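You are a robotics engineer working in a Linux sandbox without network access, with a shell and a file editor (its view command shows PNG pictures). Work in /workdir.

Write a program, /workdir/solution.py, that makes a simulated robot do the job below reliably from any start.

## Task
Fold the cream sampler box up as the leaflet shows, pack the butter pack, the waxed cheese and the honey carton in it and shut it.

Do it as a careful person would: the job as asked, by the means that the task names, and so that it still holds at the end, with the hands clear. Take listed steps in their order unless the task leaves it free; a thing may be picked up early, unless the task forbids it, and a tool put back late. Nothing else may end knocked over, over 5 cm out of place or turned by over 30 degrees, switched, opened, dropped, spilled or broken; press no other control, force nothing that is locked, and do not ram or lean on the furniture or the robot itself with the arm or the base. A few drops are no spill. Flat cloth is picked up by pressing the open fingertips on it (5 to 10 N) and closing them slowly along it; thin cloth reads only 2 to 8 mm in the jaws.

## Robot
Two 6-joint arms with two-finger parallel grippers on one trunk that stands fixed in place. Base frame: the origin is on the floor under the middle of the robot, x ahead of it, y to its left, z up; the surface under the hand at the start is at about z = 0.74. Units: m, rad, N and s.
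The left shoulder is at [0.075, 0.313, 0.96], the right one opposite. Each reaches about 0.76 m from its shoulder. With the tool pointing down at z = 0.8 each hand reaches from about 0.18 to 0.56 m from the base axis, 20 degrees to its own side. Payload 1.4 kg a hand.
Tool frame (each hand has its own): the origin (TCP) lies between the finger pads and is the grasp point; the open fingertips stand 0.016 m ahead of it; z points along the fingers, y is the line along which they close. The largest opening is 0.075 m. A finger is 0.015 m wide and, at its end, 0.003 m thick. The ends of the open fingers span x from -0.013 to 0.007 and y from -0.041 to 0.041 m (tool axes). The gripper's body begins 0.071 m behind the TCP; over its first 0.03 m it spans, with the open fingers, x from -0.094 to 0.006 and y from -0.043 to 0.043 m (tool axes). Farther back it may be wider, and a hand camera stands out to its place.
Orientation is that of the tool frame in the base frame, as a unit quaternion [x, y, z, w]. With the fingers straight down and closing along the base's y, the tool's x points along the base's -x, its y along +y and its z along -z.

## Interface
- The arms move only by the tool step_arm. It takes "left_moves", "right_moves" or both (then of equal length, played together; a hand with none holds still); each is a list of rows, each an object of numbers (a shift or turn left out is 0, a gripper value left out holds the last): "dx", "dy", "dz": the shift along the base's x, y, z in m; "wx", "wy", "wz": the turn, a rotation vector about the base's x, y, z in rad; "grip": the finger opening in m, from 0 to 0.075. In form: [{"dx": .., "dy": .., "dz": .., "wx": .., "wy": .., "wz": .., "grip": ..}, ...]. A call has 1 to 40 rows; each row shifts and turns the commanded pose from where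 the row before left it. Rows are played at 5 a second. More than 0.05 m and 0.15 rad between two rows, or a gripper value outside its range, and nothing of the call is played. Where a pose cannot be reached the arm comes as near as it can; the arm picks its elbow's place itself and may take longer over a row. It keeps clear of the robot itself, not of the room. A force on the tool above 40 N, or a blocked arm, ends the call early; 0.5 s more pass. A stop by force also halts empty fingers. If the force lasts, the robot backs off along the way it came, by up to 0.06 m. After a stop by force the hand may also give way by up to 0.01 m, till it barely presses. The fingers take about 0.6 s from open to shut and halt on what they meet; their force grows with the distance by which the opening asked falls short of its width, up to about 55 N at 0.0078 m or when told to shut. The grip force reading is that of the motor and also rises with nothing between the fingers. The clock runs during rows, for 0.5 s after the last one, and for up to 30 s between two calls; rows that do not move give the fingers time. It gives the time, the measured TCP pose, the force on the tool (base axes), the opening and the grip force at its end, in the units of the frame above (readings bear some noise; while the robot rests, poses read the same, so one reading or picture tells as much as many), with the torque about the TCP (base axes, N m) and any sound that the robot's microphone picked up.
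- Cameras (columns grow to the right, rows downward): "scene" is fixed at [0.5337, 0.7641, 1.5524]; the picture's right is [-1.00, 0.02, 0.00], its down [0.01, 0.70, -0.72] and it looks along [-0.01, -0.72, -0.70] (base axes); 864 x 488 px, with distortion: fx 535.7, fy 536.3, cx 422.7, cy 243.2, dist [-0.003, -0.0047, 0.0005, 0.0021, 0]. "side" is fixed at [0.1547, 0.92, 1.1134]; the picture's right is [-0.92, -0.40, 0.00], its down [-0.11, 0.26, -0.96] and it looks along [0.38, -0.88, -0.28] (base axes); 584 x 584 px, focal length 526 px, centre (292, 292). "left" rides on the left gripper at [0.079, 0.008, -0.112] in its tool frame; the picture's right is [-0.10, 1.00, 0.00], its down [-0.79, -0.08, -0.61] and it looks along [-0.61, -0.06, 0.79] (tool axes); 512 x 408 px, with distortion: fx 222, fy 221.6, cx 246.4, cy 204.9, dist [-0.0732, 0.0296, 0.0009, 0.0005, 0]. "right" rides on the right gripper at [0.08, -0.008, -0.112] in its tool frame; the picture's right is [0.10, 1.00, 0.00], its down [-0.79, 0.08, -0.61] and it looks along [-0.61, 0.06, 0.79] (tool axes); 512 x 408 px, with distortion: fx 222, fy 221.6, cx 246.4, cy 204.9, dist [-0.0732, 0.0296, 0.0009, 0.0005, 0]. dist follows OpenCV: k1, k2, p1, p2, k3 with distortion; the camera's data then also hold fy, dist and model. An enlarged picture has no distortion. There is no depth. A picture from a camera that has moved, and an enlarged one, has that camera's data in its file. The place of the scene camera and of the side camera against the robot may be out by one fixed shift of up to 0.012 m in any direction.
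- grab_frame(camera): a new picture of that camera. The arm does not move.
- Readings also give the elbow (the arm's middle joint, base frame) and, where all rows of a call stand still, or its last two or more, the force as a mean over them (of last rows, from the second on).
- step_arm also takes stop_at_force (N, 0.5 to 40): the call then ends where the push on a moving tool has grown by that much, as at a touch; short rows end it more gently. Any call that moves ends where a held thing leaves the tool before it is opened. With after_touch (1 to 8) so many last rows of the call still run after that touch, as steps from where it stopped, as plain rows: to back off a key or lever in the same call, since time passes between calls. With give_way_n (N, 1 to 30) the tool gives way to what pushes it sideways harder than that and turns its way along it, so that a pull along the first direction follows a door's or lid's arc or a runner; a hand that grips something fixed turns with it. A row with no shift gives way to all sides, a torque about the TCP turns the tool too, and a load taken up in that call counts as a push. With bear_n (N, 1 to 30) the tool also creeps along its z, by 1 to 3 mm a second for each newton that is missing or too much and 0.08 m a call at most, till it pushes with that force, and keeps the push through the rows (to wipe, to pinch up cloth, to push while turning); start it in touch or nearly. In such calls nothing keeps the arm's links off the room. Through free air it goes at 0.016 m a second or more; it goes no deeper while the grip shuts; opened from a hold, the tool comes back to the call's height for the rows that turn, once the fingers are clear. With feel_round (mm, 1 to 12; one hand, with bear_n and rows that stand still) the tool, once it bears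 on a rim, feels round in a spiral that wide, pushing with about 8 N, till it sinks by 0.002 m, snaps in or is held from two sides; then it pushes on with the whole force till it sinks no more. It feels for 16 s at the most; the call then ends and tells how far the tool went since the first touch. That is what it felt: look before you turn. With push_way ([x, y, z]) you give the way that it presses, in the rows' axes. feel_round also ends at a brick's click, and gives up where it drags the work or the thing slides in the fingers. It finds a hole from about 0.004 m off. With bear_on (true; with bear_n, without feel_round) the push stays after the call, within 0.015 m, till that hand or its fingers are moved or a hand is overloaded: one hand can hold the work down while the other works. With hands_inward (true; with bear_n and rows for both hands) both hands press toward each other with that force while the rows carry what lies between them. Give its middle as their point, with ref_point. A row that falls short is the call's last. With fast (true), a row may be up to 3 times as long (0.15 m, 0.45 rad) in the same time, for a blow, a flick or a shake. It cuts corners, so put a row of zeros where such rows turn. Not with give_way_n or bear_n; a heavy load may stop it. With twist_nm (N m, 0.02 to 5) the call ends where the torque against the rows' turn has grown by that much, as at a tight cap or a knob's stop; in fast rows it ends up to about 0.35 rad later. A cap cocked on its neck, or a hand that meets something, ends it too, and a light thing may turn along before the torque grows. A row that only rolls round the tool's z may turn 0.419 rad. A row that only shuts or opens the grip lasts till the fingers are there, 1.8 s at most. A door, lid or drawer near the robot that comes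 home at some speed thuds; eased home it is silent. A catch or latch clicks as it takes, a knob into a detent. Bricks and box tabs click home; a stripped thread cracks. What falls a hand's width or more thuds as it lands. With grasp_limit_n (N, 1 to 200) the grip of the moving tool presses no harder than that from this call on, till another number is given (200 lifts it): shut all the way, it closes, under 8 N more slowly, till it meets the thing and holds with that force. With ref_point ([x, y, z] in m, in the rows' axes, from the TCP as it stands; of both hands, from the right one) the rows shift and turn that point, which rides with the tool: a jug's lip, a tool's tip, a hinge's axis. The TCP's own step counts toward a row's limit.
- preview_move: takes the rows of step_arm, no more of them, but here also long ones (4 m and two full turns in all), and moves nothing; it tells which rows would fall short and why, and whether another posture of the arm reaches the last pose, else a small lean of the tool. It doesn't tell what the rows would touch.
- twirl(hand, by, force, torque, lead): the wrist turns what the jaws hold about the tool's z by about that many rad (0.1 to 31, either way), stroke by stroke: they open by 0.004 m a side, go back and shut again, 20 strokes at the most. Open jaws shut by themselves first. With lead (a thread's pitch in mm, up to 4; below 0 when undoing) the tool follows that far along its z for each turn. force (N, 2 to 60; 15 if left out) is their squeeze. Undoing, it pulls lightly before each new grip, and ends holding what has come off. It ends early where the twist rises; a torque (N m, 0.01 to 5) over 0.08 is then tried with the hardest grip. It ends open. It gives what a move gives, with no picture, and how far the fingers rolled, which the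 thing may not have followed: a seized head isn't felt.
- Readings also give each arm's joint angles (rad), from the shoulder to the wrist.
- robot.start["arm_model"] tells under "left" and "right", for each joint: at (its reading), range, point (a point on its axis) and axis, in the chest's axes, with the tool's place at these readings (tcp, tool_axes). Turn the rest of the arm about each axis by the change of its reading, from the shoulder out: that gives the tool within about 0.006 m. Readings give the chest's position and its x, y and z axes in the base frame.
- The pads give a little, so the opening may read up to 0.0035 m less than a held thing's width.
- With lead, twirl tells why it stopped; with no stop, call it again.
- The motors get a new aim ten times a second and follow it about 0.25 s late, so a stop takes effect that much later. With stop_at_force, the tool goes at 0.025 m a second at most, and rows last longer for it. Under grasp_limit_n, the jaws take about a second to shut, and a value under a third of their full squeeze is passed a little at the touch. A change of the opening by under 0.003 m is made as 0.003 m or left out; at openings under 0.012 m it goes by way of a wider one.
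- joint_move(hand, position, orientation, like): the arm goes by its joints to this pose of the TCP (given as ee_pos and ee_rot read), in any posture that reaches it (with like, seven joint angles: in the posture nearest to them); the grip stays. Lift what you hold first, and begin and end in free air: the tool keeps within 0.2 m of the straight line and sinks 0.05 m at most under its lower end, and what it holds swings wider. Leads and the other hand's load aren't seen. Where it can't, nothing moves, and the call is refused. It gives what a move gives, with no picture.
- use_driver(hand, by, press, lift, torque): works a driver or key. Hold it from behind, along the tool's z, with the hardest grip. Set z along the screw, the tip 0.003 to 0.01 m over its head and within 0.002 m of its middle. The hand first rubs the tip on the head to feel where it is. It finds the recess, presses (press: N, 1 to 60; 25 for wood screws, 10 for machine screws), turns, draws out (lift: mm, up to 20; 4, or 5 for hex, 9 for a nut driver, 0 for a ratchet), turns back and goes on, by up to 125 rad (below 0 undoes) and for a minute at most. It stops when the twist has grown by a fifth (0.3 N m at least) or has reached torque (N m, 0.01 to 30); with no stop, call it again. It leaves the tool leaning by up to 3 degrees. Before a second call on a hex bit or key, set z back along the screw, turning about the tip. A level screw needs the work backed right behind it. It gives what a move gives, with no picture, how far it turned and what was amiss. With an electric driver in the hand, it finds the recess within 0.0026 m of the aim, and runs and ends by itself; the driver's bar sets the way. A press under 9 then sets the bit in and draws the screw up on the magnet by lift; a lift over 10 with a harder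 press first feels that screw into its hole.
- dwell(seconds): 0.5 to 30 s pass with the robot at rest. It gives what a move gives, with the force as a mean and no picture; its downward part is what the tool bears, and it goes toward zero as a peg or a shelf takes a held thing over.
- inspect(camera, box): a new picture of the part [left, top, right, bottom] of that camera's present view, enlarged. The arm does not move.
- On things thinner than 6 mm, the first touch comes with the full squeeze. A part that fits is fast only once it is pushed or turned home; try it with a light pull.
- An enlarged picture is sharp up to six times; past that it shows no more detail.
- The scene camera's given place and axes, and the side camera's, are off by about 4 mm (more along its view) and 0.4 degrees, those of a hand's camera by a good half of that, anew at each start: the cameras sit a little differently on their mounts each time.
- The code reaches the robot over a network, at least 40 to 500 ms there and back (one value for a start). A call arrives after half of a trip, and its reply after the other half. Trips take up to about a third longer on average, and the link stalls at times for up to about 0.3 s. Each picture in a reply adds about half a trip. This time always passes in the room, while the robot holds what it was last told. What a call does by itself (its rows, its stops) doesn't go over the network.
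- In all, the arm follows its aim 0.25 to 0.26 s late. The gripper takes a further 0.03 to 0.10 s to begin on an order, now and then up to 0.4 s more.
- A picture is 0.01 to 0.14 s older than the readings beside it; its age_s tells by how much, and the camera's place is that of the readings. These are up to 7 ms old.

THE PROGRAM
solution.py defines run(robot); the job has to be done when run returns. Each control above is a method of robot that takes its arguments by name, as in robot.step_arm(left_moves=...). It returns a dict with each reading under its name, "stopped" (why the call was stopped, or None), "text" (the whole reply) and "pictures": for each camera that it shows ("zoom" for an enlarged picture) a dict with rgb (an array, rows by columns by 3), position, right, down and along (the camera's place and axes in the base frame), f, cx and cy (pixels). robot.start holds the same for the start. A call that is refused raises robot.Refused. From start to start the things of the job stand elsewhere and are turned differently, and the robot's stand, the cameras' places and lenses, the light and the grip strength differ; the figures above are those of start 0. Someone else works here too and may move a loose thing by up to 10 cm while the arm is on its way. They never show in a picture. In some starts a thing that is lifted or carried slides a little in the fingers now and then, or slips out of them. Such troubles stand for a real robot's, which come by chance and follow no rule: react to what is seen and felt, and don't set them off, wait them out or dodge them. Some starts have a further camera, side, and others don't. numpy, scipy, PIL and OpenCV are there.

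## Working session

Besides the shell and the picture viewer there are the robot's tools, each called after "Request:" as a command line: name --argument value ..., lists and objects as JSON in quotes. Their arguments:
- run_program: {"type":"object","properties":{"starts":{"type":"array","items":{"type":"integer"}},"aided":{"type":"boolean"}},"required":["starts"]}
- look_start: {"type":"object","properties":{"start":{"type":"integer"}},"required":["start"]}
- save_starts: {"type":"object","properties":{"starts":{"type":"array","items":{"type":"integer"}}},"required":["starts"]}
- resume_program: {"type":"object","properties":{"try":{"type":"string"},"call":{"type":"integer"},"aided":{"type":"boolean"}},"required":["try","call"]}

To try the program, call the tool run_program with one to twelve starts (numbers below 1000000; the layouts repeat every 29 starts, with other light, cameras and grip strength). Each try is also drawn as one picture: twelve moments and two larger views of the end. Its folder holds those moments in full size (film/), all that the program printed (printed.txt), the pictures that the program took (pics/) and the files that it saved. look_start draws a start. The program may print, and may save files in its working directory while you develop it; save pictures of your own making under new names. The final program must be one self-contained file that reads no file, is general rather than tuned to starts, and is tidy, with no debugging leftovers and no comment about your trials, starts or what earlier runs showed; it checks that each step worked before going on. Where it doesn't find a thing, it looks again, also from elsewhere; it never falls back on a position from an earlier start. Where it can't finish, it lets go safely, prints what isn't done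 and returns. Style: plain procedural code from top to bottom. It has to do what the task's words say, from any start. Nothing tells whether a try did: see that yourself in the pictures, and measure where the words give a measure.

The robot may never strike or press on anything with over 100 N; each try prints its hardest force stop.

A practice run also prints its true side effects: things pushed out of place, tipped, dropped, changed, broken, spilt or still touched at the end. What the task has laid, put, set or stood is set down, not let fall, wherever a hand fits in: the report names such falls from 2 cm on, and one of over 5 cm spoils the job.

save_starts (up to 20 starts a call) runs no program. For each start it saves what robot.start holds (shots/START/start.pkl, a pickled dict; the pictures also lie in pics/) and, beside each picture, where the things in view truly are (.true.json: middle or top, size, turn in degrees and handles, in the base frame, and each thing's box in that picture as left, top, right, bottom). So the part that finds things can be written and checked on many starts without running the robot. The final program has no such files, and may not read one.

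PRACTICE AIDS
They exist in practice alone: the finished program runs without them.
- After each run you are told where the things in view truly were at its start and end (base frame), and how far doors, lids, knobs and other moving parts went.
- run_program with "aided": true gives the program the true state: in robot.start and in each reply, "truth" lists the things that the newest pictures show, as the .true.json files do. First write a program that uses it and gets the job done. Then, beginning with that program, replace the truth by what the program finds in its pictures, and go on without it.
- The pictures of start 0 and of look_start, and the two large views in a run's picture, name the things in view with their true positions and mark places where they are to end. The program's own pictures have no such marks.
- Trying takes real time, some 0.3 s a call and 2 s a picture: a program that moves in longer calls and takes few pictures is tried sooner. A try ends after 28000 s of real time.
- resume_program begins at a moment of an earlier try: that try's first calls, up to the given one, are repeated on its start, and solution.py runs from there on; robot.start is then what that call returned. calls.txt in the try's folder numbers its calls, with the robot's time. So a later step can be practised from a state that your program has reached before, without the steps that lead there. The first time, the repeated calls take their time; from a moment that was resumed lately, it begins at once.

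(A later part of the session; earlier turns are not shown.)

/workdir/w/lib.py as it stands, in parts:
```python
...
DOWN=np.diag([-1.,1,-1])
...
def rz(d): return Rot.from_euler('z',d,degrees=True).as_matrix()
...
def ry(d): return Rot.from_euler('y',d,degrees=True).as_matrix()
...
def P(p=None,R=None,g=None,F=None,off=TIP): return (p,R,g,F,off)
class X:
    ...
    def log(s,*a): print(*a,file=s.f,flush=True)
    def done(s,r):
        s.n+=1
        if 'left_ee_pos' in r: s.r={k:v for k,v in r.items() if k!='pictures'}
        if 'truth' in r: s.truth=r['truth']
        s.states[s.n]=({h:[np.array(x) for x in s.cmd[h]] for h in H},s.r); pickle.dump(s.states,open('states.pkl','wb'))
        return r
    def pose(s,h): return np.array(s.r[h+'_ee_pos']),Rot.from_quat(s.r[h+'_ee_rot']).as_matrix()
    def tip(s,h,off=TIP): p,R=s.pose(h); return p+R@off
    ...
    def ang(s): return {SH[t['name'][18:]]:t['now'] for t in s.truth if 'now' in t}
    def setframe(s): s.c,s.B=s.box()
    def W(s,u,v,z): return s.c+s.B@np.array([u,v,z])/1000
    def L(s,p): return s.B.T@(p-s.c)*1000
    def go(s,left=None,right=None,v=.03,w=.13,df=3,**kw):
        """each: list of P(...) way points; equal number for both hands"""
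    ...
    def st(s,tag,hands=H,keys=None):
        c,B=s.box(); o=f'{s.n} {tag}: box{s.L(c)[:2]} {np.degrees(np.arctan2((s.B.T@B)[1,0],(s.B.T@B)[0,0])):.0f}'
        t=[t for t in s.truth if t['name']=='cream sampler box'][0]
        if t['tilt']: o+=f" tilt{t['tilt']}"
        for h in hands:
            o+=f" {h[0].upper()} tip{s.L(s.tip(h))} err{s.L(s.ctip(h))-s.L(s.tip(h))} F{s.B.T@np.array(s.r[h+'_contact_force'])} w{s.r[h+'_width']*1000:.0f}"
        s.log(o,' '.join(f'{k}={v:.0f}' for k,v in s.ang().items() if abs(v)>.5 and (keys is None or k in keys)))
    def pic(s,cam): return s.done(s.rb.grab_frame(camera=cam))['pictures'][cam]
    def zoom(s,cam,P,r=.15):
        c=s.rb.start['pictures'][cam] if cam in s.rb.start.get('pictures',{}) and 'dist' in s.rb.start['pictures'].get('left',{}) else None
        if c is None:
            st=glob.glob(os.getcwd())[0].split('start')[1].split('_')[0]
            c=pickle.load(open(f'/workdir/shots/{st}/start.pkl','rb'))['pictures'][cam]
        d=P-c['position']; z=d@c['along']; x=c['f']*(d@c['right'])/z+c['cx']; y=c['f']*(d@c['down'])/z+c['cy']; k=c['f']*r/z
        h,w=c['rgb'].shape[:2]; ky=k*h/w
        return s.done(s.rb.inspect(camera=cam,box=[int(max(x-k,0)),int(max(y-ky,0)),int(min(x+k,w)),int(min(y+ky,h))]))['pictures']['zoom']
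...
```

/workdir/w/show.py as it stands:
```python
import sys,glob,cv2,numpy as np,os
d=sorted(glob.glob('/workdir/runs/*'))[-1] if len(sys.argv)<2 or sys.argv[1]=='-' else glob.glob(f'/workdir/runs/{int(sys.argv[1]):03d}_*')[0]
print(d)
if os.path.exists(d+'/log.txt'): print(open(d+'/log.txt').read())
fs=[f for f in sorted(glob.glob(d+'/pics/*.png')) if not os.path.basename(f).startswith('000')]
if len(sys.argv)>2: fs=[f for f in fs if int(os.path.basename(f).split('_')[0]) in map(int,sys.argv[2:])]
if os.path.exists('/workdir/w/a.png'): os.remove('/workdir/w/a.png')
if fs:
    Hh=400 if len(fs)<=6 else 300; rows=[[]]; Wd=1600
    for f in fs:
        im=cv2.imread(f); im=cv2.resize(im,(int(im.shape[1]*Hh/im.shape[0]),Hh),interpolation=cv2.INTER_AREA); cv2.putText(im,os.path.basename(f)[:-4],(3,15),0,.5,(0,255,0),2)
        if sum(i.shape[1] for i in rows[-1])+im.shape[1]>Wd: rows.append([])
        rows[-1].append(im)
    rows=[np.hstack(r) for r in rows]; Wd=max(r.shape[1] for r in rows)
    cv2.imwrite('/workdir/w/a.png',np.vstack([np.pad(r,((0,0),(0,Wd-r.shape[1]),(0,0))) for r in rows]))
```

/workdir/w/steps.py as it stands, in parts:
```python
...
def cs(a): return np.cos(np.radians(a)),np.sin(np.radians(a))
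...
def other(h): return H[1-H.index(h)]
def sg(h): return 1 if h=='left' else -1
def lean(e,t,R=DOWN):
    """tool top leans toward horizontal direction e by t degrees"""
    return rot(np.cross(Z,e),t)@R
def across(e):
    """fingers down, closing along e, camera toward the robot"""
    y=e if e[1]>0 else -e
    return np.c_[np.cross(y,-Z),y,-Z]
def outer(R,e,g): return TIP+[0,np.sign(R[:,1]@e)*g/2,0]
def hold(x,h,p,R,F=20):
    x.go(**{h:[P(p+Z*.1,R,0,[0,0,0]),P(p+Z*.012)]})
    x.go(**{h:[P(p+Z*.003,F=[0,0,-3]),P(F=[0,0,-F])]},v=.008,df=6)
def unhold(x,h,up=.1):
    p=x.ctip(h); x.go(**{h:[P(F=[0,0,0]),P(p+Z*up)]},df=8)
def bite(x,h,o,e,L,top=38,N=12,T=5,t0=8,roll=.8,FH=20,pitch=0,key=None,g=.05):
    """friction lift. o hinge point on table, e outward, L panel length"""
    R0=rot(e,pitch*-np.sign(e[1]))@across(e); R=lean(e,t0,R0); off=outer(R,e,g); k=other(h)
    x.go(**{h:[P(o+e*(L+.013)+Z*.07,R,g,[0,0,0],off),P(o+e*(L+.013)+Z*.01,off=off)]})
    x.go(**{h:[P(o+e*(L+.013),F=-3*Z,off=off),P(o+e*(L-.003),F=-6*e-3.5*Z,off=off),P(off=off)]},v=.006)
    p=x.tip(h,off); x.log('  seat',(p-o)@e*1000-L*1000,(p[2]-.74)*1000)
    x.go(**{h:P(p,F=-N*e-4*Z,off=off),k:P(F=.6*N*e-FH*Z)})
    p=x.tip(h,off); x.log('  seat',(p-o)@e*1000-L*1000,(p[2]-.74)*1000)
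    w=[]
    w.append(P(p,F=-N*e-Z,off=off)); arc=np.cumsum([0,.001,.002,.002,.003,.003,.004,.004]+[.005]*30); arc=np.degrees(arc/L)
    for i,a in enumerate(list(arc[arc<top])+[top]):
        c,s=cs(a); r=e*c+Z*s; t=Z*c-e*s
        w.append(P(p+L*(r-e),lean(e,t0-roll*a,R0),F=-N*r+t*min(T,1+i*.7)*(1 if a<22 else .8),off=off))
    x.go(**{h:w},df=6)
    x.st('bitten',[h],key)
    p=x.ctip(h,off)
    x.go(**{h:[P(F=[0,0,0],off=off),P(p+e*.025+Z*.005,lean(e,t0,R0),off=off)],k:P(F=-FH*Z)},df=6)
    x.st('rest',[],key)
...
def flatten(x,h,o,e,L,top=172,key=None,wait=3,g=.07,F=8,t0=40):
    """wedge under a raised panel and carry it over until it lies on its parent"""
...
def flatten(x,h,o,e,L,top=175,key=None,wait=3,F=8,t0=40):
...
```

```bash
cd /workdir
cat >> w/steps.py <<'E'
def carry_box(x,h,p,R,c1,da):
    x.go(**{h:[P(p+Z*.09,R,.04,[0,0,0]),P(p),P(g=0),P(),P()]})
    w=[P(x.c+(c1-x.c)*t+rz(da*t)@(p-x.c),rz(da*t)@R) for t in np.linspace(0,1,10)]
    x.go(**{h:w+[P(),P(g=.03),P(),P(),P(w[-1][0]+Z*.09)]})
    x.setframe(); x.log('box',x.c*1000,np.degrees(np.arctan2(x.B[1,0],x.B[0,0])),x.c*1000-c1*1000)
def wing(x,h):
    s=sg(h); e=x.B@[0,s,0]; o=x.W(190,s*97.3,0); k=other(h); key=['Lw' if s>0 else 'Rw','lid']
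    hold(x,k,x.W(180,-s*50,0),lean(-e,22,ry(-15)@across(e)))
    bite(x,h,o,e,.042,key=key,top=40,roll=.6,t0=12)
    flatten(x,h,o,e,.042,key=key)
    x.zoom('side',o,.12)
E
cat > solution.py <<'E'
import sys; sys.path.insert(0,'/workdir/w')
from steps import *
def run(robot):
    x=X(robot,(30,102)); x.setframe()
    x.go(left=P(np.array([.3,.3,.9])))
    carry_box(x,'right',x.W(-25,-101.5,26),x.B@DOWN,np.array([.34,0,.74]),-89)
    wing(x,'right')
    unhold(x,'left'); x.go(left=P(x.W(190,170,100))); x.setframe()
    wing(x,'left')
    unhold(x,'right'); x.st('end',[])
E
```

```text
(no output)
```

Request:
resume_program --try "030_start0" --call 102 --aided true

```text
start 0: the program ran to its end; ended at 306 s after 34 calls; force stops 0; side effects: none; picture: runs/038_start0/film.png
truly, at the start (base frame, m): cream sampler box middle [0.39, 0.058, 0.741], turned -91.0 degrees; butter pack middle [0.53, 0.231, 0.756], turned 123.0 degrees; cream sampler box inside top [0.392, 0.058, 0.743], turned -91.0 degrees; waxed cheese middle [0.478, 0.353, 0.756], turned -108.0 degrees; honey carton middle [0.494, -0.32, 0.756], turned 81.0 degrees; cream sampler box right front ear middle [0.295, -0.067, 0.741], turned to -0.0 degrees (shut 90.0, open 0.0); cream sampler box right side middle [0.387, -0.069, 0.741], turned to 0.0 degrees (shut 90.0, open 0.0); cream sampler box front wall middle [0.298, 0.06, 0.741], turned to -0.0 degrees (shut 90.0, open 0.0); cream sampler box wall top middle [0.269, 0.061, 0.741], turned to -0.0 degrees (shut 90.0, open 0.0); cream sampler box right back ear middle [0.479, -0.07, 0.741], turned to 0.0 degrees (shut 90.0, open 0.0); cream sampler box inner wall middle [0.241, 0.061, 0.741], turned to -0.0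 degrees (shut 90.0, open 0.0); cream sampler box back wall middle [0.482, 0.056, 0.741], turned to -0.0 degrees (shut 90.0, open 0.0); cream sampler box right lid wing middle [0.57, -0.061, 0.741], turned to 0.0 degrees (shut 90.0, open 0.0); cream sampler box left front ear middle [0.3, 0.187, 0.741], turned to -0.0 degrees (shut 90.0, open 0.0); cream sampler box left side middle [0.393, 0.185, 0.741], turned to 0.0 degrees (shut 90.0, open 0.0); cream sampler box lid middle [0.569, 0.055, 0.741], turned to -0.0 degrees (shut 90.0, open 0.0)
truly, at the end (base frame, m): cream sampler box middle [0.352, -0.002, 0.742], turned -89.0 degrees; butter pack middle [0.356, 0.387, 0.756], turned 95.0 degrees; cream sampler box inside top [0.353, -0.002, 0.743], turned -89.0 degrees; waxed cheese middle [0.475, 0.369, 0.756], turned -124.0 degrees; honey carton middle [0.494, -0.32, 0.756], turned 81.0 degrees; cream sampler box left lid wing middle [0.533, 0.116, 0.742], turned to 0.1 degrees (shut 90.0, open 0.0); cream sampler box right lid wing middle [0.535, -0.116, 0.742], turned to 0.3 degrees (shut 90.0, open 0.0); cream sampler box right back ear middle [0.429, -0.078, 0.767], turned to 62.3 degrees (shut 90.0, open 0.0); cream sampler box lid middle [0.531, 0.0, 0.741], turned to 0.0 degrees (shut 90.0, open 0.0); cream sampler box back wall middle [0.444, -0.001, 0.742], turned to -0.0 degrees (shut 90.0, open 0.0); cream sampler box left back ear middle [0.423, 0.073, 0.767], turned to 71.7 degrees (shut 90.0, open 0.0); cream sampler box lid flap middle [0.613, 0.0, 0.742], turned to 0.1 degrees (shut 90.0, open 0.0); cream sampler box right side middle [0.352, -0.104, 0.767], turned to 89.2 degrees (shut 90.0, open 0.0); cream sampler box left side middle [0.351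, 0.1, 0.767], turned to 89.2 degrees (shut 90.0, open 0.0); cream sampler box wall top middle [0.288, -0.003, 0.793], turned to 90.2 degrees (shut 90.0, open 0.0); cream sampler box inner wall middle [0.292, -0.003, 0.767], turned to 89.0 degrees (shut 90.0, open 0.0)
truly, parts that move: cream sampler box right front ear turns from 90 (shut) to 0 (open) degrees: -0 at the start, -0 to -0 on the way, -0 at the end; cream sampler box right side turns from 90 (shut) to 0 (open) degrees: 0 at the start, 0 to 89.4 on the way, 89.2 at the end; cream sampler box front wall turns from 90 (shut) to 0 (open) degrees: -0 at the start, -0 to 89.4 on the way, 89.4 at the end; cream sampler box wall top turns from 90 (shut) to 0 (open) degrees: -0 at the start, -0 to 90.3 on the way, 90.2 at the end; cream sampler box right back ear turns from 90 (shut) to 0 (open) degrees: 0 at the start, 0 to 62.3 on the way, 62.3 at the end; cream sampler box inner wall turns from 90 (shut) to 0 (open) degrees: -0 at the start, -0 to 89 on the way, 89 at the end; cream sampler box back wall turns from 90 (shut) to 0 (open) degrees: -0 at the start, -0.1 to -0 on the way, -0 at the end; cream sampler box right lid wing turns from 90 (shut) to 0 (open) degrees: 0 at the start, 0 to 12.8 on the way, 0.3 at the end
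```

```bash
cd /workdir; python w/show.py
```

```text
/workdir/runs/038_start0
box [351.  -2. 740.] 0.0 [11. -2.  0.]
  seat -8.6883745756816 1.3109681056507894
  seat -12.619302080705932 1.2615555849158078
  UNREACH right 0.093 [ 188.5 -125.9    9.2] [0.3 1.3 0.6 1.1 1.5 0.3]
111 bitten: box[0. 0.] 0 R tip[188.3 -99.   10.7] err[ 0.2  6.6 12.3] F[  1.5 -12.1   2.1] w51 Rw=13
  UNREACH right 0.235 [ 188.5 -116.9   28.3] [0.4 1.3 0.6 1.1 1.8 0.4]
112 rest: box[0. 0.] 0 
114 under: box[0. 0.] 0 R tip[ 186.1 -131.3    3.1] err[3.9 4.  0.9] F[-1.8 -2.  -0.9] w0 
115 130: box[0. 0.] 0 R tip[183.9 -66.2  19. ] err[  6.1 -10.5   5.5] F[-3.1 -1.1  1.2] w0 
116 flat: box[0. 0.] 0 R tip[179.8 -66.    0.7] err[10.2  0.6  6.1] F[-4.1 -0.3  6.2] w0 
117 flat: box[0. 0.] 1 R tip[179.8 -66.    0.7] err[10.2  0.6  6.1] F[-3.2 -0.4  7.5] w0 
118 rest: box[0. 0.] 1 
  seat -10.087363286993767 3.244071851974839
  seat -14.772680396906189 3.864278842403701
  UNREACH left 0.099 [187.5 123.8  11.8] [0.3 1.3 0.6 1.1 1.5 0.3]
127 bitten: box[0. 0.] 0 L tip[177.3  -1.6  22.8] err[10.3 91.9  2.8] F[-1.4  0.6  0.9] w50 
  UNREACH left 0.245 [187.5 114.7  30.9] [0.5 1.3 0.6 1.1 1.8 0.4]
128 rest: box[0. 0.] 0 
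130 under: box[0. 0.] 0 L tip[191.6 117.   10.3] err[-1.6 10.3 -6.3] F[2.3 1.  0.5] w0 
131 130: box[0. 0.] 0 L tip[185.   60.9  20.6] err[ 5.  15.8  3.9] F[ 1.3  0.7 -0.7] w0 
132 flat: box[0. 0.] 0 L tip[183.3  61.3   7.2] err[ 6.7  4.1 -0.5] F[3.1 0.1 8.5] w0 
133 flat: box[0. 0.] 0 L tip[183.2  61.2   7.1] err[ 6.8  4.2 -0.4] F[1.7 0.1 8. ] w0 
134 rest: box[0. 0.] 0 
136 end: box[1. 0.] 1 Rbe=62 Lbe=72 Rs=89 Ls=89 wt=90 iw=89
```

```bash
cd /workdir
python - <<'E'
s=open('/workdir/w/steps.py').read()
s=s.replace("""        c,s=cs(a); r=e*c+Z*s; t=Z*c-e*s
        w.append(P(p+L*(r-e),lean(e,t0-roll*a,R0),F=-N*r+t*min(T,1+i*.7)*(1 if a<22 else .8),off=off))
""","""        c,s=cs(a); r=e*c+Z*s; c,s=cs(a*.6); rf=e*c+Z*s; t=Z*c-e*s
        w.append(P(p+L*(r-e),lean(e,t0-roll*a,R0),F=-N*rf+t*min(T,1+i*.9)*np.interp(a,[18,35],[1,.4]),off=off))
""")
s=s.replace("o=x.W(190,s*97.3,0); k=other(h); key=['Lw'","o=x.W(183,s*97.3,0); k=other(h); key=['Lw'").replace("hold(x,k,x.W(180,-s*50,0),lean(-e,22,ry(-15)@across(e)))","hold(x,k,x.W(178,-s*55,0),lean(-e,22,across(e)))")
open('/workdir/w/steps.py','w').write(s)
E
sed -i 's/np.array(\[.34,0,.74\])/np.array([.29,0,.74])/' solution.py
```

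```text
(no output)
```

Request:
resume_program --try "030_start0" --call 102 --aided true

```text
start 0: the program ran to its end; ended at 304 s after 34 calls; force stops 0; side effects: none; picture: runs/039_start0/film.png
truly, at the start (base frame, m): cream sampler box middle [0.39, 0.058, 0.741], turned -91.0 degrees; butter pack middle [0.53, 0.231, 0.756], turned 123.0 degrees; cream sampler box inside top [0.392, 0.058, 0.743], turned -91.0 degrees; waxed cheese middle [0.478, 0.353, 0.756], turned -108.0 degrees; honey carton middle [0.494, -0.32, 0.756], turned 81.0 degrees; cream sampler box right front ear middle [0.295, -0.067, 0.741], turned to -0.0 degrees (shut 90.0, open 0.0); cream sampler box right side middle [0.387, -0.069, 0.741], turned to 0.0 degrees (shut 90.0, open 0.0); cream sampler box front wall middle [0.298, 0.06, 0.741], turned to -0.0 degrees (shut 90.0, open 0.0); cream sampler box wall top middle [0.269, 0.061, 0.741], turned to -0.0 degrees (shut 90.0, open 0.0); cream sampler box right back ear middle [0.479, -0.07, 0.741], turned to 0.0 degrees (shut 90.0, open 0.0); cream sampler box inner wall middle [0.241, 0.061, 0.741], turned to -0.0 degrees (shut 90.0, open 0.0); cream sampler box back wall middle [0.482, 0.056, 0.741], turned to -0.0 degrees (shut 90.0, open 0.0); cream sampler box right lid wing middle [0.57, -0.061, 0.741], turned to 0.0 degrees (shut 90.0, open 0.0); cream sampler box left front ear middle [0.3, 0.187, 0.741], turned to -0.0 degrees (shut 90.0, open 0.0); cream sampler box left side middle [0.393, 0.185, 0.741], turned to 0.0 degrees (shut 90.0, open 0.0); cream sampler box lid middle [0.569, 0.055, 0.741], turned to -0.0 degrees (shut 90.0, open 0.0)
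truly, at the end (base frame, m): cream sampler box middle [0.299, -0.002, 0.742], turned -90.0 degrees; butter pack middle [0.356, 0.387, 0.756], turned 95.0 degrees; cream sampler box inside top [0.3, -0.002, 0.743], turned -90.0 degrees; waxed cheese middle [0.475, 0.369, 0.756], turned -124.0 degrees; honey carton middle [0.494, -0.32, 0.756], turned 81.0 degrees; cream sampler box left lid wing middle [0.48, 0.115, 0.742], turned to 0.1 degrees (shut 90.0, open 0.0); cream sampler box right lid wing middle [0.482, -0.116, 0.745], turned to 10.4 degrees (shut 90.0, open 0.0); cream sampler box right back ear middle [0.376, -0.078, 0.767], turned to 62.3 degrees (shut 90.0, open 0.0); cream sampler box lid middle [0.478, -0.001, 0.741], turned to 0.1 degrees (shut 90.0, open 0.0); cream sampler box left back ear middle [0.37, 0.073, 0.767], turned to 71.7 degrees (shut 90.0, open 0.0); cream sampler box back wall middle [0.391, -0.001, 0.742], turned to -0.1 degrees (shut 90.0, open 0.0); cream sampler box lid flap middle [0.56, 0.0, 0.742], turned to 0.1 degrees (shut 90.0, open 0.0); cream sampler box left side middle [0.298, 0.1, 0.767], turned to 89.2 degrees (shut 90.0, open 0.0); cream sampler box right side middle [0.299, -0.104, 0.767], turned to 89.2 degrees (shut 90.0, open 0.0); cream sampler box wall top middle [0.235, -0.003, 0.792], turned to 90.2 degrees (shut 90.0, open 0.0); cream sampler box inner wall middle [0.239, -0.003, 0.767], turned to 89.0 degrees (shut 90.0, open 0.0)
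truly, parts that move: cream sampler box right front ear turns from 90 (shut) to 0 (open) degrees: -0 at the start, -0 to -0 on the way, -0 at the end; cream sampler box right side turns from 90 (shut) to 0 (open) degrees: 0 at the start, 0 to 89.2 on the way, 89.2 at the end; cream sampler box front wall turns from 90 (shut) to 0 (open) degrees: -0 at the start, -0 to 89.4 on the way, 89.4 at the end; cream sampler box wall top turns from 90 (shut) to 0 (open) degrees: -0 at the start, -0 to 90.3 on the way, 90.2 at the end; cream sampler box right back ear turns from 90 (shut) to 0 (open) degrees: 0 at the start, 0 to 62.3 on the way, 62.3 at the end; cream sampler box inner wall turns from 90 (shut) to 0 (open) degrees: -0 at the start, -0 to 89 on the way, 89 at the end; cream sampler box back wall turns from 90 (shut) to 0 (open) degrees: -0 at the start, -0.1 to -0 on the way, -0.1 at the end; cream sampler box right lid wing turns from 90 (shut) to 0 (open) degrees: 0 at the start, 0 to 10.5 on the way, 10.4 at the end
```

```bash
cd /workdir; python w/show.py
```

```text
/workdir/runs/039_start0
box [299.  -2. 740.] 0.0 [ 9. -2.  0.]
  seat -7.962468649982668 0.7970008066436884
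  seat -11.366184946512028 1.2670287240654776
111 bitten: box[0. 0.] 0 R tip[188.  -13.   22.5] err[ -3.7 -80.7   0.5] F[-2.5 -1.4 -0.6] w50 Rw=8
112 rest: box[0. 0.] 0 Rw=8
114 under: box[0. 0.] 0 R tip[ 182.4 -133.     5.7] err[ 0.6  5.7 -1.7] F[ 1.1 -4.2  2.3] w0 Rw=5
115 130: box[0. 0.] 0 R tip[177.4 -69.3  21.2] err[ 5.6 -7.5  3.3] F[-1.3 -0.5  0.1] w0 Rw=10
116 flat: box[0. 0.] 0 R tip[172.6 -70.8   0.9] err[10.4  5.4  5.8] F[-2.4 -0.3  6.8] w0 Rw=10
117 flat: box[0. 0.] 0 R tip[172.5 -70.7   0.9] err[10.5  5.3  5.9] F[-2.9  0.   6.7] w0 Rw=10
118 rest: box[0. 0.] 0 Rw=10
  seat -8.70301738714565 2.028688089935282
  seat -12.708102906229566 2.116266171535708
127 bitten: box[0. 0.] 0 L tip[181.9  11.5  18.3] err[-2.  80.8  5.6] F[-0.6  0.7 -1.6] w50 
128 rest: box[0. 0.] 0 
130 under: box[0. 0.] 0 L tip[184.8 115.7  11.1] err[-1.8 11.6 -7.1] F[ 0.5  0.8 -0.3] w0 
131 130: box[0. 0.] 0 L tip[178.5  63.   22. ] err[ 4.5 13.8  2.5] F[-0.5  1.1  0.8] w0 
132 flat: box[0. 0.] 0 L tip[176.7  63.7   7.4] err[ 6.3  1.7 -0.6] F[-1.1  0.2  8.6] w0 
133 flat: box[0. 0.] 0 L tip[176.7  63.6   7.4] err[ 6.3  1.8 -0.6] F[-1.  -0.6  8.5] w0 
134 rest: box[0. 0.] 0 
136 end: box[0. 0.] 0 Rw=10 Rbe=62 Lbe=72 Ls=89 Rs=89 wt=90 iw=89
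```

```bash
cd /workdir; cat runs/039_start0/calls.txt | sed -n 102,113p; cat > solution.py <<'E'
import sys; sys.path.insert(0,'/workdir/w')
from steps import *
def run(robot):
    x=X(robot,(39,110)); x.setframe(); h='right'; e=x.B@[0,-1,0]; L=.042; g=.05; t0=12; roll=.6; N=12; T=5
    R0=across(e); R=lean(e,t0,R0); off=outer(R,e,g); p=x.tip(h,off)
    def z(): x.done(robot.inspect(camera=h,box=[165,145,225,193]))
    x.pic(h); z()
    x.go(**{h:P(p,F=-N*e-Z,off=off)})
    for i,a in enumerate((2,5,9,14,19,24,30)):
        c,s=cs(a); r=e*c+Z*s; c,s=cs(a*.6); rf=e*c+Z*s; t=Z*c-e*s
        x.go(**{h:P(p+L*(r-e),lean(e,t0-roll*a,R0),F=-N*rf+t*min(T,2+i*1.5),off=off)},v=.003)
        x.log(a,x.L(x.tip(h,off)),x.B.T@x.r[h+'_contact_force'],x.ang().get('Rw'),np.degrees(np.arcsin(-x.pose(h)[1][:,2]@e)).round(1)); z()
E
```

```text
102 227.6 s step_arm
103 229.4 s step_arm
104 234.4 s step_arm
105 240.4 s step_arm
106 243.9 s step_arm
107 245.4 s step_arm
108 248.2 s step_arm
109 250.0 s step_arm
110 251.2 s step_arm
111 254.2 s step_arm
112 256.2 s step_arm
113 257.7 s step_arm
```

Request:
resume_program --try "039_start0" --call 110 --aided true

```text
start 0: the program ran to its end; ended at 259 s after 17 calls; force stops 0; side effects: sampler lid is still touched; picture: runs/040_start0/film.png
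truly, at the start (base frame, m): cream sampler box middle [0.39, 0.058, 0.741], turned -91.0 degrees; butter pack middle [0.53, 0.231, 0.756], turned 123.0 degrees; cream sampler box inside top [0.392, 0.058, 0.743], turned -91.0 degrees; waxed cheese middle [0.478, 0.353, 0.756], turned -108.0 degrees; honey carton middle [0.494, -0.32, 0.756], turned 81.0 degrees; cream sampler box right front ear middle [0.295, -0.067, 0.741], turned to -0.0 degrees (shut 90.0, open 0.0); cream sampler box right side middle [0.387, -0.069, 0.741], turned to 0.0 degrees (shut 90.0, open 0.0); cream sampler box front wall middle [0.298, 0.06, 0.741], turned to -0.0 degrees (shut 90.0, open 0.0); cream sampler box wall top middle [0.269, 0.061, 0.741], turned to -0.0 degrees (shut 90.0, open 0.0); cream sampler box right back ear middle [0.479, -0.07, 0.741], turned to 0.0 degrees (shut 90.0, open 0.0); cream sampler box inner wall middle [0.241, 0.061, 0.741], turned to -0.0 degrees (shut 90.0, open 0.0); cream sampler box back wall middle [0.482, 0.056, 0.741], turned to -0.0 degrees (shut 90.0, open 0.0); cream sampler box right lid wing middle [0.57, -0.061, 0.741], turned to 0.0 degrees (shut 90.0, open 0.0); cream sampler box left front ear middle [0.3, 0.187, 0.741], turned to -0.0 degrees (shut 90.0, open 0.0); cream sampler box left side middle [0.393, 0.185, 0.741], turned to 0.0 degrees (shut 90.0, open 0.0); cream sampler box lid middle [0.569, 0.055, 0.741], turned to -0.0 degrees (shut 90.0, open 0.0)
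truly, at the end (base frame, m): cream sampler box middle [0.299, -0.002, 0.742], turned -90.0 degrees; butter pack middle [0.356, 0.387, 0.756], turned 95.0 degrees; cream sampler box inside top [0.3, -0.002, 0.743], turned -90.0 degrees; waxed cheese middle [0.475, 0.369, 0.756], turned -124.0 degrees; honey carton middle [0.494, -0.32, 0.756], turned 81.0 degrees; cream sampler box left lid wing middle [0.48, 0.115, 0.741], turned to 0.2 degrees (shut 90.0, open 0.0); cream sampler box lid middle [0.478, -0.001, 0.741], turned to 0.0 degrees (shut 90.0, open 0.0); cream sampler box lid flap middle [0.56, 0.0, 0.741], turned to 0.1 degrees (shut 90.0, open 0.0); cream sampler box right lid wing middle [0.482, -0.117, 0.744], turned to 7.0 degrees (shut 90.0, open 0.0); cream sampler box left back ear middle [0.37, 0.073, 0.767], turned to 71.8 degrees (shut 90.0, open 0.0); cream sampler box back wall middle [0.391, -0.001, 0.741], turned to -0.1 degrees (shut 90.0, open 0.0); cream sampler box right back ear middle [0.376, -0.078, 0.767], turned to 62.3 degrees (shut 90.0, open 0.0); cream sampler box left side middle [0.298, 0.1, 0.767], turned to 89.2 degrees (shut 90.0, open 0.0); cream sampler box right side middle [0.3, -0.104, 0.767], turned to 89.2 degrees (shut 90.0, open 0.0); cream sampler box left front ear middle [0.235, 0.07, 0.767], turned to 89.6 degrees (shut 90.0, open 0.0); cream sampler box inner wall middle [0.239, -0.003, 0.767], turned to 88.9 degrees (shut 90.0, open 0.0)
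truly, parts that move: cream sampler box right front ear turns from 90 (shut) to 0 (open) degrees: -0 at the start, -0 to -0 on the way, -0 at the end; cream sampler box right side turns from 90 (shut) to 0 (open) degrees: 0 at the start, 0 to 89.2 on the way, 89.2 at the end; cream sampler box front wall turns from 90 (shut) to 0 (open) degrees: -0 at the start, -0 to 89.4 on the way, 89.4 at the end; cream sampler box wall top turns from 90 (shut) to 0 (open) degrees: -0 at the start, -0 to 90.3 on the way, 90.3 at the end; cream sampler box right back ear turns from 90 (shut) to 0 (open) degrees: 0 at the start, 0 to 62.3 on the way, 62.3 at the end; cream sampler box inner wall turns from 90 (shut) to 0 (open) degrees: -0 at the start, -0 to 88.9 on the way, 88.9 at the end; cream sampler box back wall turns from 90 (shut) to 0 (open) degrees: -0 at the start, -0.1 to -0 on the way, -0.1 at the end; cream sampler box right lid wing turns from 90 (shut) to 0 (open) degrees: 0 at the start, 0 to 26.4 on the way, 7 at the end
```

```bash
cd /workdir; python w/show.py
```

```text
/workdir/runs/040_start0
2 [ 184.2 -127.4    4.8] [ -5.  -13.5  -1.1] 3.9 11.9
5 [ 184.5 -127.1    8.3] [ -2.1 -12.5  -1. ] 8.5 9.9
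9 [ 184.5 -123.8   20.7] [ -3.5 -11.9   0.6] 26.4 8.1
14 [187.7 -45.5  37.9] [-6.9 -3.9 -0.1] 7.0 17.7
19 [191.6 -43.7  36.2] [-9.4 -3.9  0.5] 7.0 15.8
24 [191.1 -40.4  34.7] [-3.4 -1.8  0. ] 7.0 13.1
30 [191.5 -38.8  33.3] [ 6.6  2.8 -0.9] 7.0 9.9
```

View /workdir/w/a.png

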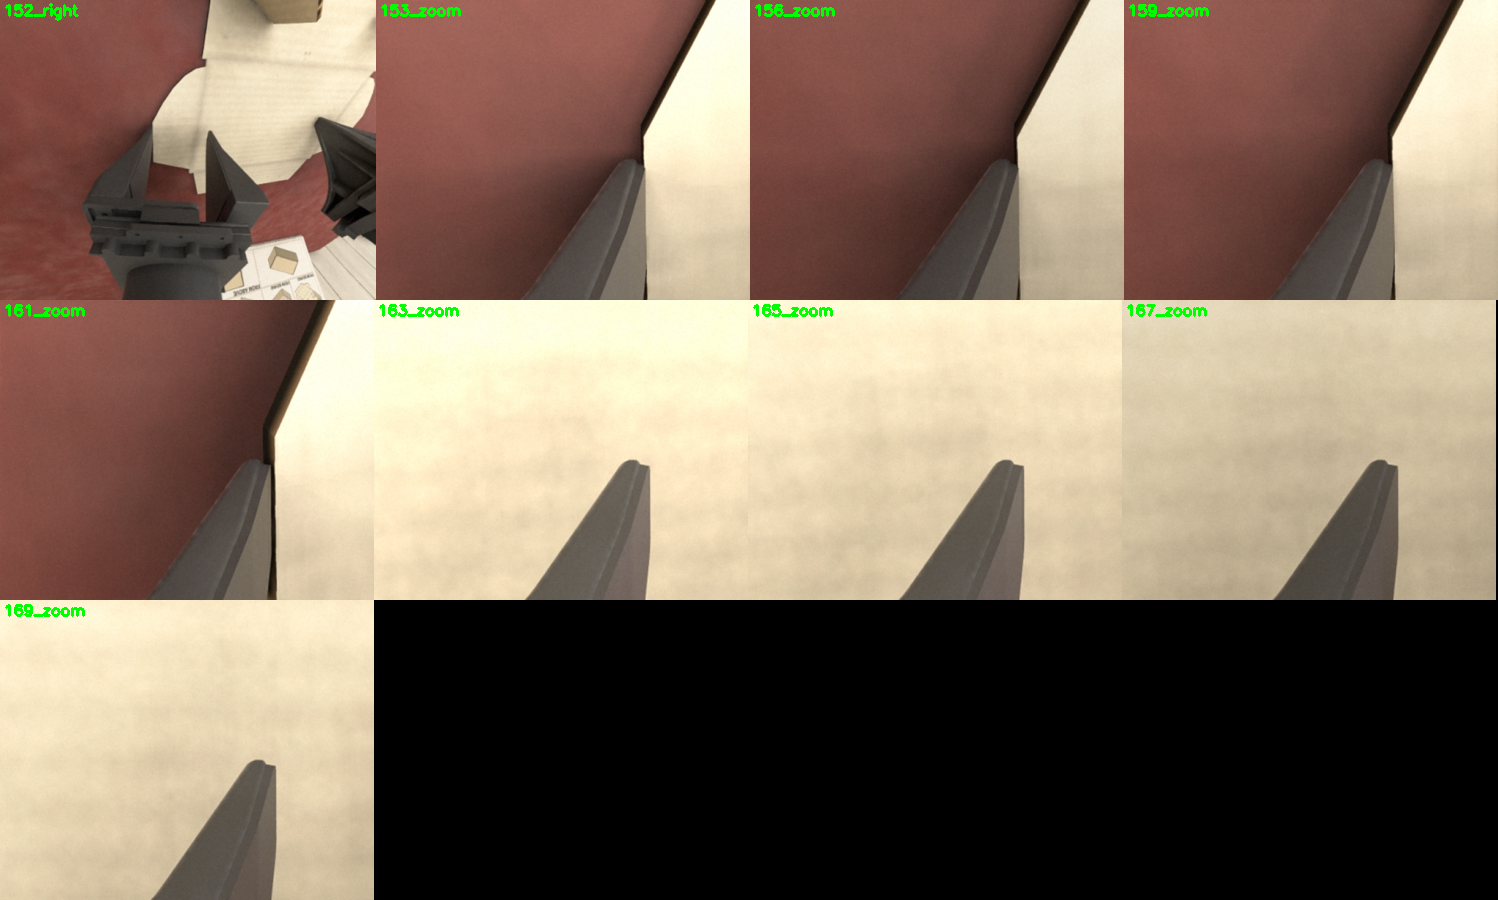

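```bash
cd /workdir
cat >> w/steps.py <<'E'
def bite(x,h,o,e,L,N=17,t0=12,t1=4,FH=28,key=None,g=.05,zc=.024,FC=5):
    R0=across(e); R=lean(e,t0,R0); off=outer(R,e,g); k=other(h)
    x.go(**{h:[P(o+e*(L+.013)+Z*.07,R,g,[0,0,0],off),P(o+e*(L+.013)+Z*.01,off=off)]})
    x.go(**{h:[P(o+e*(L+.013),F=-3*Z,off=off),P(o+e*(L-.003),F=-6*e-3.5*Z,off=off),P(off=off)]},v=.006)
    p=x.tip(h,off)
    x.go(**{h:P(p-e*.004,F=-N*e-4*Z,off=off),k:P(F=FC*e-FH*Z)})
    p=x.tip(h,off); x.log('  seat',round((p-o)@e*1000-L*1000,1),round((p[2]-.74)*1000,1))
    w=[P(p,F=-N*e-Z,off=off)]+[P(p+Z*zc*t,lean(e,t0+(t1-t0)*t,R0),F=-N*e,off=off) for t in np.linspace(0,1,7)]
    c,s=cs(45); q=p+L*(e*c+Z*s-e)
    w+=[P(p+(q-p)*.5+Z*zc*.5,F=-N*.7*e-2*Z,off=off),P(q,F=-N*.35*e-2*Z,off=off),P(q,F=[0,0,0],off=off)]
    x.go(**{h:w},df=7); x.st('bitten',[h],key)
    x.go(**{h:[P(q+Z*.03,off=off),P(o+e*(L+.02)+Z*.06,R,off=off)],k:P(F=-20*Z)},df=6)
    x.st('rest',[],key)
def flatten(x,h,o,e,L,top=175,key=None,wait=3,F=8,t0=40,g=.06):
    R=lean(e,t0,across(e)); r=L-.010; off=outer(R,e,g)
    x.go(**{h:[P(o+e*(L+.015)+Z*.03,R,g,[0,0,0],off),P(o+e*(L+.015)+Z*.01,off=off)]})
    x.go(**{h:[P(o+e*(L+.015)-Z*.002,F=-2*Z,off=off),P(off=off)]},v=.005)
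    z0=x.tip(h,off)[2]-.74; x.log('  z0',round(z0*1000,1))
    o=o+Z*z0
    x.go(**{h:[P(o+e*(L+.015)+Z*.001,F=[0,0,0],off=off),P(o+e*(r-.004)+Z*.001,F=-3*e,off=off),P(off=off)]},v=.006)
    x.st('under',[h],key); x.log('  ',x.L(x.tip(h,off)))
    w=[]
    for a in np.linspace(10,130,13):
        c,s=cs(a); gg=np.interp(a,[50,110],[g,0]); w.append(P(o+r*(e*c+Z*s)-R[:,1]*np.sign(R[:,1]@e)*gg/2,g=gg,F=(Z*c-e*s)*5 if a>40 else -e*4+Z*4))
    x.go(**{h:w}); x.st('130',[h],key)
    w=[]
    for a in np.linspace(140,top,4):
        c,s=cs(a); w.append(P(o+r*(e*c+Z*s)+Z*.004,F=(Z*c-e*s)*F))
    x.go(**{h:w+[P()]}); x.st('flat',[h],key)
    x.go(**{h:[P()]*(wait*5)}); x.st('flat',[h],key)
    w=[]
    for a in np.linspace(top,70,5):
        c,s=cs(a); w.append(P(o+r*(e*c+Z*s),F=[0,0,0]))
    x.go(**{h:w+[P(o+e*(L+.02)+Z*(L+.02))]})
    x.st('rest',[],key)
def wing(x,h):
    s=sg(h); e=x.B@[0,s,0]; o=x.W(188,s*97.3,0); k=other(h); key=['Lw' if s>0 else 'Rw','lid']
    hold(x,k,x.W(184,-s*60,0),lean(-e,22,across(e)))
    bite(x,h,o,e,.042,key=key)
    flatten(x,h,o,e,.042,key=key)
E
cat > solution.py <<'E'
import sys; sys.path.insert(0,'/workdir/w')
from steps import *
def run(robot):
    x=X(robot,(39,105)); x.setframe()
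    wing(x,'right')
    unhold(x,'left'); x.go(left=P(x.W(190,170,100))); x.setframe()
    wing(x,'left')
    unhold(x,'right'); x.st('end',[])
E
```

```text
(no output)
```

Request:
resume_program --try "039_start0" --call 105 --aided true

```text
start 0: the program ran to its end; ended at 307 s after 31 calls; force stops 0; side effects: none; picture: runs/041_start0/film.png
truly, at the start (base frame, m): cream sampler box middle [0.39, 0.058, 0.741], turned -91.0 degrees; butter pack middle [0.53, 0.231, 0.756], turned 123.0 degrees; cream sampler box inside top [0.392, 0.058, 0.743], turned -91.0 degrees; waxed cheese middle [0.478, 0.353, 0.756], turned -108.0 degrees; honey carton middle [0.494, -0.32, 0.756], turned 81.0 degrees; cream sampler box right front ear middle [0.295, -0.067, 0.741], turned to -0.0 degrees (shut 90.0, open 0.0); cream sampler box right side middle [0.387, -0.069, 0.741], turned to 0.0 degrees (shut 90.0, open 0.0); cream sampler box front wall middle [0.298, 0.06, 0.741], turned to -0.0 degrees (shut 90.0, open 0.0); cream sampler box wall top middle [0.269, 0.061, 0.741], turned to -0.0 degrees (shut 90.0, open 0.0); cream sampler box right back ear middle [0.479, -0.07, 0.741], turned to 0.0 degrees (shut 90.0, open 0.0); cream sampler box inner wall middle [0.241, 0.061, 0.741], turned to -0.0 degrees (shut 90.0, open 0.0); cream sampler box back wall middle [0.482, 0.056, 0.741], turned to -0.0 degrees (shut 90.0, open 0.0); cream sampler box right lid wing middle [0.57, -0.061, 0.741], turned to 0.0 degrees (shut 90.0, open 0.0); cream sampler box left front ear middle [0.3, 0.187, 0.741], turned to -0.0 degrees (shut 90.0, open 0.0); cream sampler box left side middle [0.393, 0.185, 0.741], turned to 0.0 degrees (shut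 90.0, open 0.0); cream sampler box lid middle [0.569, 0.055, 0.741], turned to -0.0 degrees (shut 90.0, open 0.0)
truly, at the end (base frame, m): cream sampler box middle [0.298, -0.002, 0.742], turned -89.0 degrees; butter pack middle [0.356, 0.387, 0.756], turned 95.0 degrees; cream sampler box inside top [0.3, -0.002, 0.743], turned -89.0 degrees; waxed cheese middle [0.475, 0.369, 0.756], turned -124.0 degrees; honey carton middle [0.494, -0.32, 0.756], turned 81.0 degrees; cream sampler box left lid wing middle [0.479, 0.116, 0.742], turned to 0.3 degrees (shut 90.0, open 0.0); cream sampler box right lid wing middle [0.481, -0.116, 0.744], turned to 7.6 degrees (shut 90.0, open 0.0); cream sampler box lid middle [0.477, 0.0, 0.741], turned to 0.1 degrees (shut 90.0, open 0.0); cream sampler box right back ear middle [0.375, -0.078, 0.767], turned to 62.3 degrees (shut 90.0, open 0.0); cream sampler box lid flap middle [0.56, 0.0, 0.742], turned to 0.2 degrees (shut 90.0, open 0.0); cream sampler box back wall middle [0.39, -0.001, 0.742], turned to -0.1 degrees (shut 90.0, open 0.0); cream sampler box left back ear middle [0.369, 0.073, 0.767], turned to 71.7 degrees (shut 90.0, open 0.0); cream sampler box right side middle [0.299, -0.104, 0.767], turned to 89.2 degrees (shut 90.0, open 0.0); cream sampler box left side middle [0.297, 0.1, 0.767], turned to 89.2 degrees (shut 90.0, open 0.0); cream sampler box wall top middle [0.234, -0.003, 0.792], turned to 90.2 degrees (shut 90.0, open 0.0); cream sampler box inner wall middle [0.238, -0.003, 0.767], turned to 89.0 degrees (shut 90.0, open 0.0)
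truly, parts that move: cream sampler box right front ear turns from 90 (shut) to 0 (open) degrees: -0 at the start, -0 to -0 on the way, -0 at the end; cream sampler box right side turns from 90 (shut) to 0 (open) degrees: 0 at the start, 0 to 89.2 on the way, 89.2 at the end; cream sampler box front wall turns from 90 (shut) to 0 (open) degrees: -0 at the start, -0 to 89.4 on the way, 89.4 at the end; cream sampler box wall top turns from 90 (shut) to 0 (open) degrees: -0 at the start, -0 to 90.3 on the way, 90.2 at the end; cream sampler box right back ear turns from 90 (shut) to 0 (open) degrees: 0 at the start, 0 to 62.3 on the way, 62.3 at the end; cream sampler box inner wall turns from 90 (shut) to 0 (open) degrees: -0 at the start, -0 to 89 on the way, 89 at the end; cream sampler box back wall turns from 90 (shut) to 0 (open) degrees: -0 at the start, -0.1 to -0 on the way, -0.1 at the end; cream sampler box right lid wing turns from 90 (shut) to 0 (open) degrees: 0 at the start, 0 to 7.7 on the way, 7.6 at the end
```

```bash
cd /workdir; python w/show.py
```

```text
/workdir/runs/041_start0
  seat -14.6 1.3
111 bitten: box[-1.  4.] 1 R tip[187.5 -86.3  33. ] err[ 1.3 -1.2 -0.2] F[ 7.   2.3 -0.5] w50 Rw=5
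112 rest: box[-1.  4.] 1 Rw=5
  z0 -0.2
115 under: box[-1.  4.] 1 R tip[ 185.5 -105.3   22.9] err[ 2.5  2.9 -2.7] F[ 0.6 -4.4  0.5] w60 Rw=4
   [ 185.2 -127.9    3.2]
116 130: box[-1.  4.] 1 R tip[182.1 -68.3  21.4] err[ 5.9 -8.5  2.9] F[ 6.4  0.3 -1.5] w0 Rw=8
117 flat: box[-1.  4.] 1 R tip[177.9 -69.8   1.1] err[10.1  4.4  5.6] F[-4.3 -1.7  6.8] w0 Rw=8
118 flat: box[-1.  4.] 1 R tip[177.9 -69.7   1.1] err[10.1  4.3  5.6] F[-3.  -1.4  7.8] w0 Rw=8
119 rest: box[-1.  4.] 1 Rw=8
  seat -15.6 2.4
127 bitten: box[ 0. -4.] 1 L tip[187.7  82.3  37.8] err[-3.1  4.1 -4. ] F[ 5.3 -3.  -0.6] w50 
128 rest: box[ 0. -4.] 1 
  z0 5.7
131 under: box[ 0. -4.] 1 L tip[190.1 108.7  27.2] err[-2.1 -6.4 -1.2] F[-0.3  6.2  2.3] w61 
   [185.2 131.3   8.1]
132 130: box[ 0. -4.] 1 L tip[185.2  64.   28.4] err[ 2.8 12.8  1.7] F[-4.6  1.   1.3] w0 
133 flat: box[ 0. -4.] 1 L tip[180.6  65.7   7.7] err[ 7.4 -0.3  4.8] F[-3.5  0.1  7.3] w0 
134 flat: box[ 0. -4.] 1 L tip[180.6  65.6   7.7] err[ 7.4 -0.2  4.8] F[-4.   0.9  5.8] w0 
135 rest: box[ 0. -4.] 1 
136 end: box[ 0. -4.] 1 Rw=8 Rbe=62 Lbe=72 Rs=89 Ls=89 wt=90 iw=89
```

```bash
cd /workdir; cat > solution.py <<'E'
import sys; sys.path.insert(0,'/workdir/w')
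from steps import *
def run(robot):
    x=X(robot,(41,126)); x.setframe(); h='left'; e=x.B@[0,1,0]; L=.042; g=.05; t0=12; N=17
    R0=across(e); R=lean(e,t0,R0); off=outer(R,e,g); p=x.tip(h,off)
    def z(): x.done(robot.inspect(camera=h,box=[283,150,333,190]))
    x.pic(h); z(); x.zoom('side',x.W(188,139,5),.03); x.zoom('scene',x.W(188,139,5),.06)
    x.go(**{h:P(p,F=-N*e-Z,off=off)})
    for i,a in enumerate((0,3,6,9,12,15)):
        x.go(**{h:P(p+Z*a*.001,F=-N*e,off=off)},v=.004)
        x.log(a,x.L(x.tip(h,off)),x.B.T@x.r[h+'_contact_force'],x.ang().get('Lw'),np.degrees(np.arcsin(-x.pose(h)[1][:,2]@e)).round(1),x.B.T@x.pose(h)[1][:,0]*57.3)
        if i%2==0: x.zoom('side',x.W(188,139,5),.03)
E
```

```text
(no output)
```

Request:
resume_program --try "041_start0" --call 126 --aided true

```text
start 0: the program ran to its end; ended at 290 s after 14 calls; force stops 0; side effects: sampler lid is still touched; sampler left dust is still touched; picture: runs/042_start0/film.png
truly, at the start (base frame, m): cream sampler box middle [0.39, 0.058, 0.741], turned -91.0 degrees; butter pack middle [0.53, 0.231, 0.756], turned 123.0 degrees; cream sampler box inside top [0.392, 0.058, 0.743], turned -91.0 degrees; waxed cheese middle [0.478, 0.353, 0.756], turned -108.0 degrees; honey carton middle [0.494, -0.32, 0.756], turned 81.0 degrees; cream sampler box right front ear middle [0.295, -0.067, 0.741], turned to -0.0 degrees (shut 90.0, open 0.0); cream sampler box right side middle [0.387, -0.069, 0.741], turned to 0.0 degrees (shut 90.0, open 0.0); cream sampler box front wall middle [0.298, 0.06, 0.741], turned to -0.0 degrees (shut 90.0, open 0.0); cream sampler box wall top middle [0.269, 0.061, 0.741], turned to -0.0 degrees (shut 90.0, open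 0.0); cream sampler box right back ear middle [0.479, -0.07, 0.741], turned to 0.0 degrees (shut 90.0, open 0.0); cream sampler box inner wall middle [0.241, 0.061, 0.741], turned to -0.0 degrees (shut 90.0, open 0.0); cream sampler box back wall middle [0.482, 0.056, 0.741], turned to -0.0 degrees (shut 90.0, open 0.0); cream sampler box right lid wing middle [0.57, -0.061, 0.741], turned to 0.0 degrees (shut 90.0, open 0.0); cream sampler box left front ear middle [0.3, 0.187, 0.741], turned to -0.0 degrees (shut 90.0, open 0.0); cream sampler box left side middle [0.393, 0.185, 0.741], turned to 0.0 degrees (shut 90.0, open 0.0); cream sampler box lid middle [0.569, 0.055, 0.741], turned to -0.0 degrees (shut 90.0, open 0.0)
truly, at the end (base frame, m): cream sampler box middle [0.298, -0.002, 0.742], turned -89.0 degrees; butter pack middle [0.356, 0.387, 0.756], turned 95.0 degrees; cream sampler box inside top [0.3, -0.001, 0.743], turned -89.0 degrees; waxed cheese middle [0.475, 0.369, 0.756], turned -124.0 degrees; honey carton middle [0.494, -0.32, 0.756], turned 81.0 degrees; cream sampler box left lid wing middle [0.479, 0.116, 0.745], turned to 10.7 degrees (shut 90.0, open 0.0); cream sampler box right lid wing middle [0.481, -0.115, 0.744], turned to 7.7 degrees (shut 90.0, open 0.0); cream sampler box lid middle [0.477, 0.0, 0.741], turned to 0.1 degrees (shut 90.0, open 0.0); cream sampler box right back ear middle [0.375, -0.077, 0.767], turned to 62.3 degrees (shut 90.0, open 0.0); cream sampler box lid flap middle [0.56, 0.001, 0.741], turned to 0.2 degrees (shut 90.0, open 0.0); cream sampler box back wall middle [0.39, -0.001, 0.741], turned to -0.1 degrees (shut 90.0, open 0.0); cream sampler box left back ear middle [0.369, 0.074, 0.767], turned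 to 71.7 degrees (shut 90.0, open 0.0); cream sampler box right side middle [0.299, -0.103, 0.767], turned to 89.2 degrees (shut 90.0, open 0.0); cream sampler box left side middle [0.297, 0.1, 0.767], turned to 89.2 degrees (shut 90.0, open 0.0); cream sampler box inner wall middle [0.238, -0.002, 0.767], turned to 89.0 degrees (shut 90.0, open 0.0); cream sampler box wall top middle [0.234, -0.002, 0.793], turned to 90.2 degrees (shut 90.0, open 0.0)
truly, parts that move: cream sampler box right front ear turns from 90 (shut) to 0 (open) degrees: -0 at the start, -0 to -0 on the way, -0 at the end; cream sampler box right side turns from 90 (shut) to 0 (open) degrees: 0 at the start, 0 to 89.2 on the way, 89.2 at the end; cream sampler box front wall turns from 90 (shut) to 0 (open) degrees: -0 at the start, -0 to 89.4 on the way, 89.4 at the end; cream sampler box wall top turns from 90 (shut) to 0 (open) degrees: -0 at the start, -0 to 90.3 on the way, 90.2 at the end; cream sampler box right back ear turns from 90 (shut) to 0 (open) degrees: 0 at the start, 0 to 62.3 on the way, 62.3 at the end; cream sampler box inner wall turns from 90 (shut) to 0 (open) degrees: -0 at the start, -0 to 89 on the way, 89 at the end; cream sampler box back wall turns from 90 (shut) to 0 (open) degrees: -0 at the start, -0.1 to -0 on the way, -0.1 at the end; cream sampler box right lid wing turns from 90 (shut) to 0 (open) degrees: 0 at the start, 0 to 7.7 on the way, 7.7 at the end
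```

```bash
cd /workdir; python w/show.py
```

```text
/workdir/runs/042_start0
0 [183.8 120.8   3.1] [-6.2 20.2  1.1] 0.1 12.4 [-56.8  -7.4   2. ]
3 [184.  121.2   4.4] [-4.  17.5 -0.9] 1.3 12.4 [-56.8  -7.4   2. ]
6 [184.  121.1   5.2] [ 0.  17.6 -0.4] 2.3 12.4 [-56.8  -7.4   2. ]
9 [184.  121.1   5.5] [ 0.1 16.9 -0.2] 2.5 12.4 [-56.8  -7.4   2. ]
12 [183.8 120.5   8.1] [ 1.1 16.  -0.7] 5.7 12.4 [-56.8  -7.3   1.9]
15 [183.8 120.2  11.7] [ 1.4 16.2 -1.1] 10.7 12.6 [-56.8  -7.3   1.8]
```

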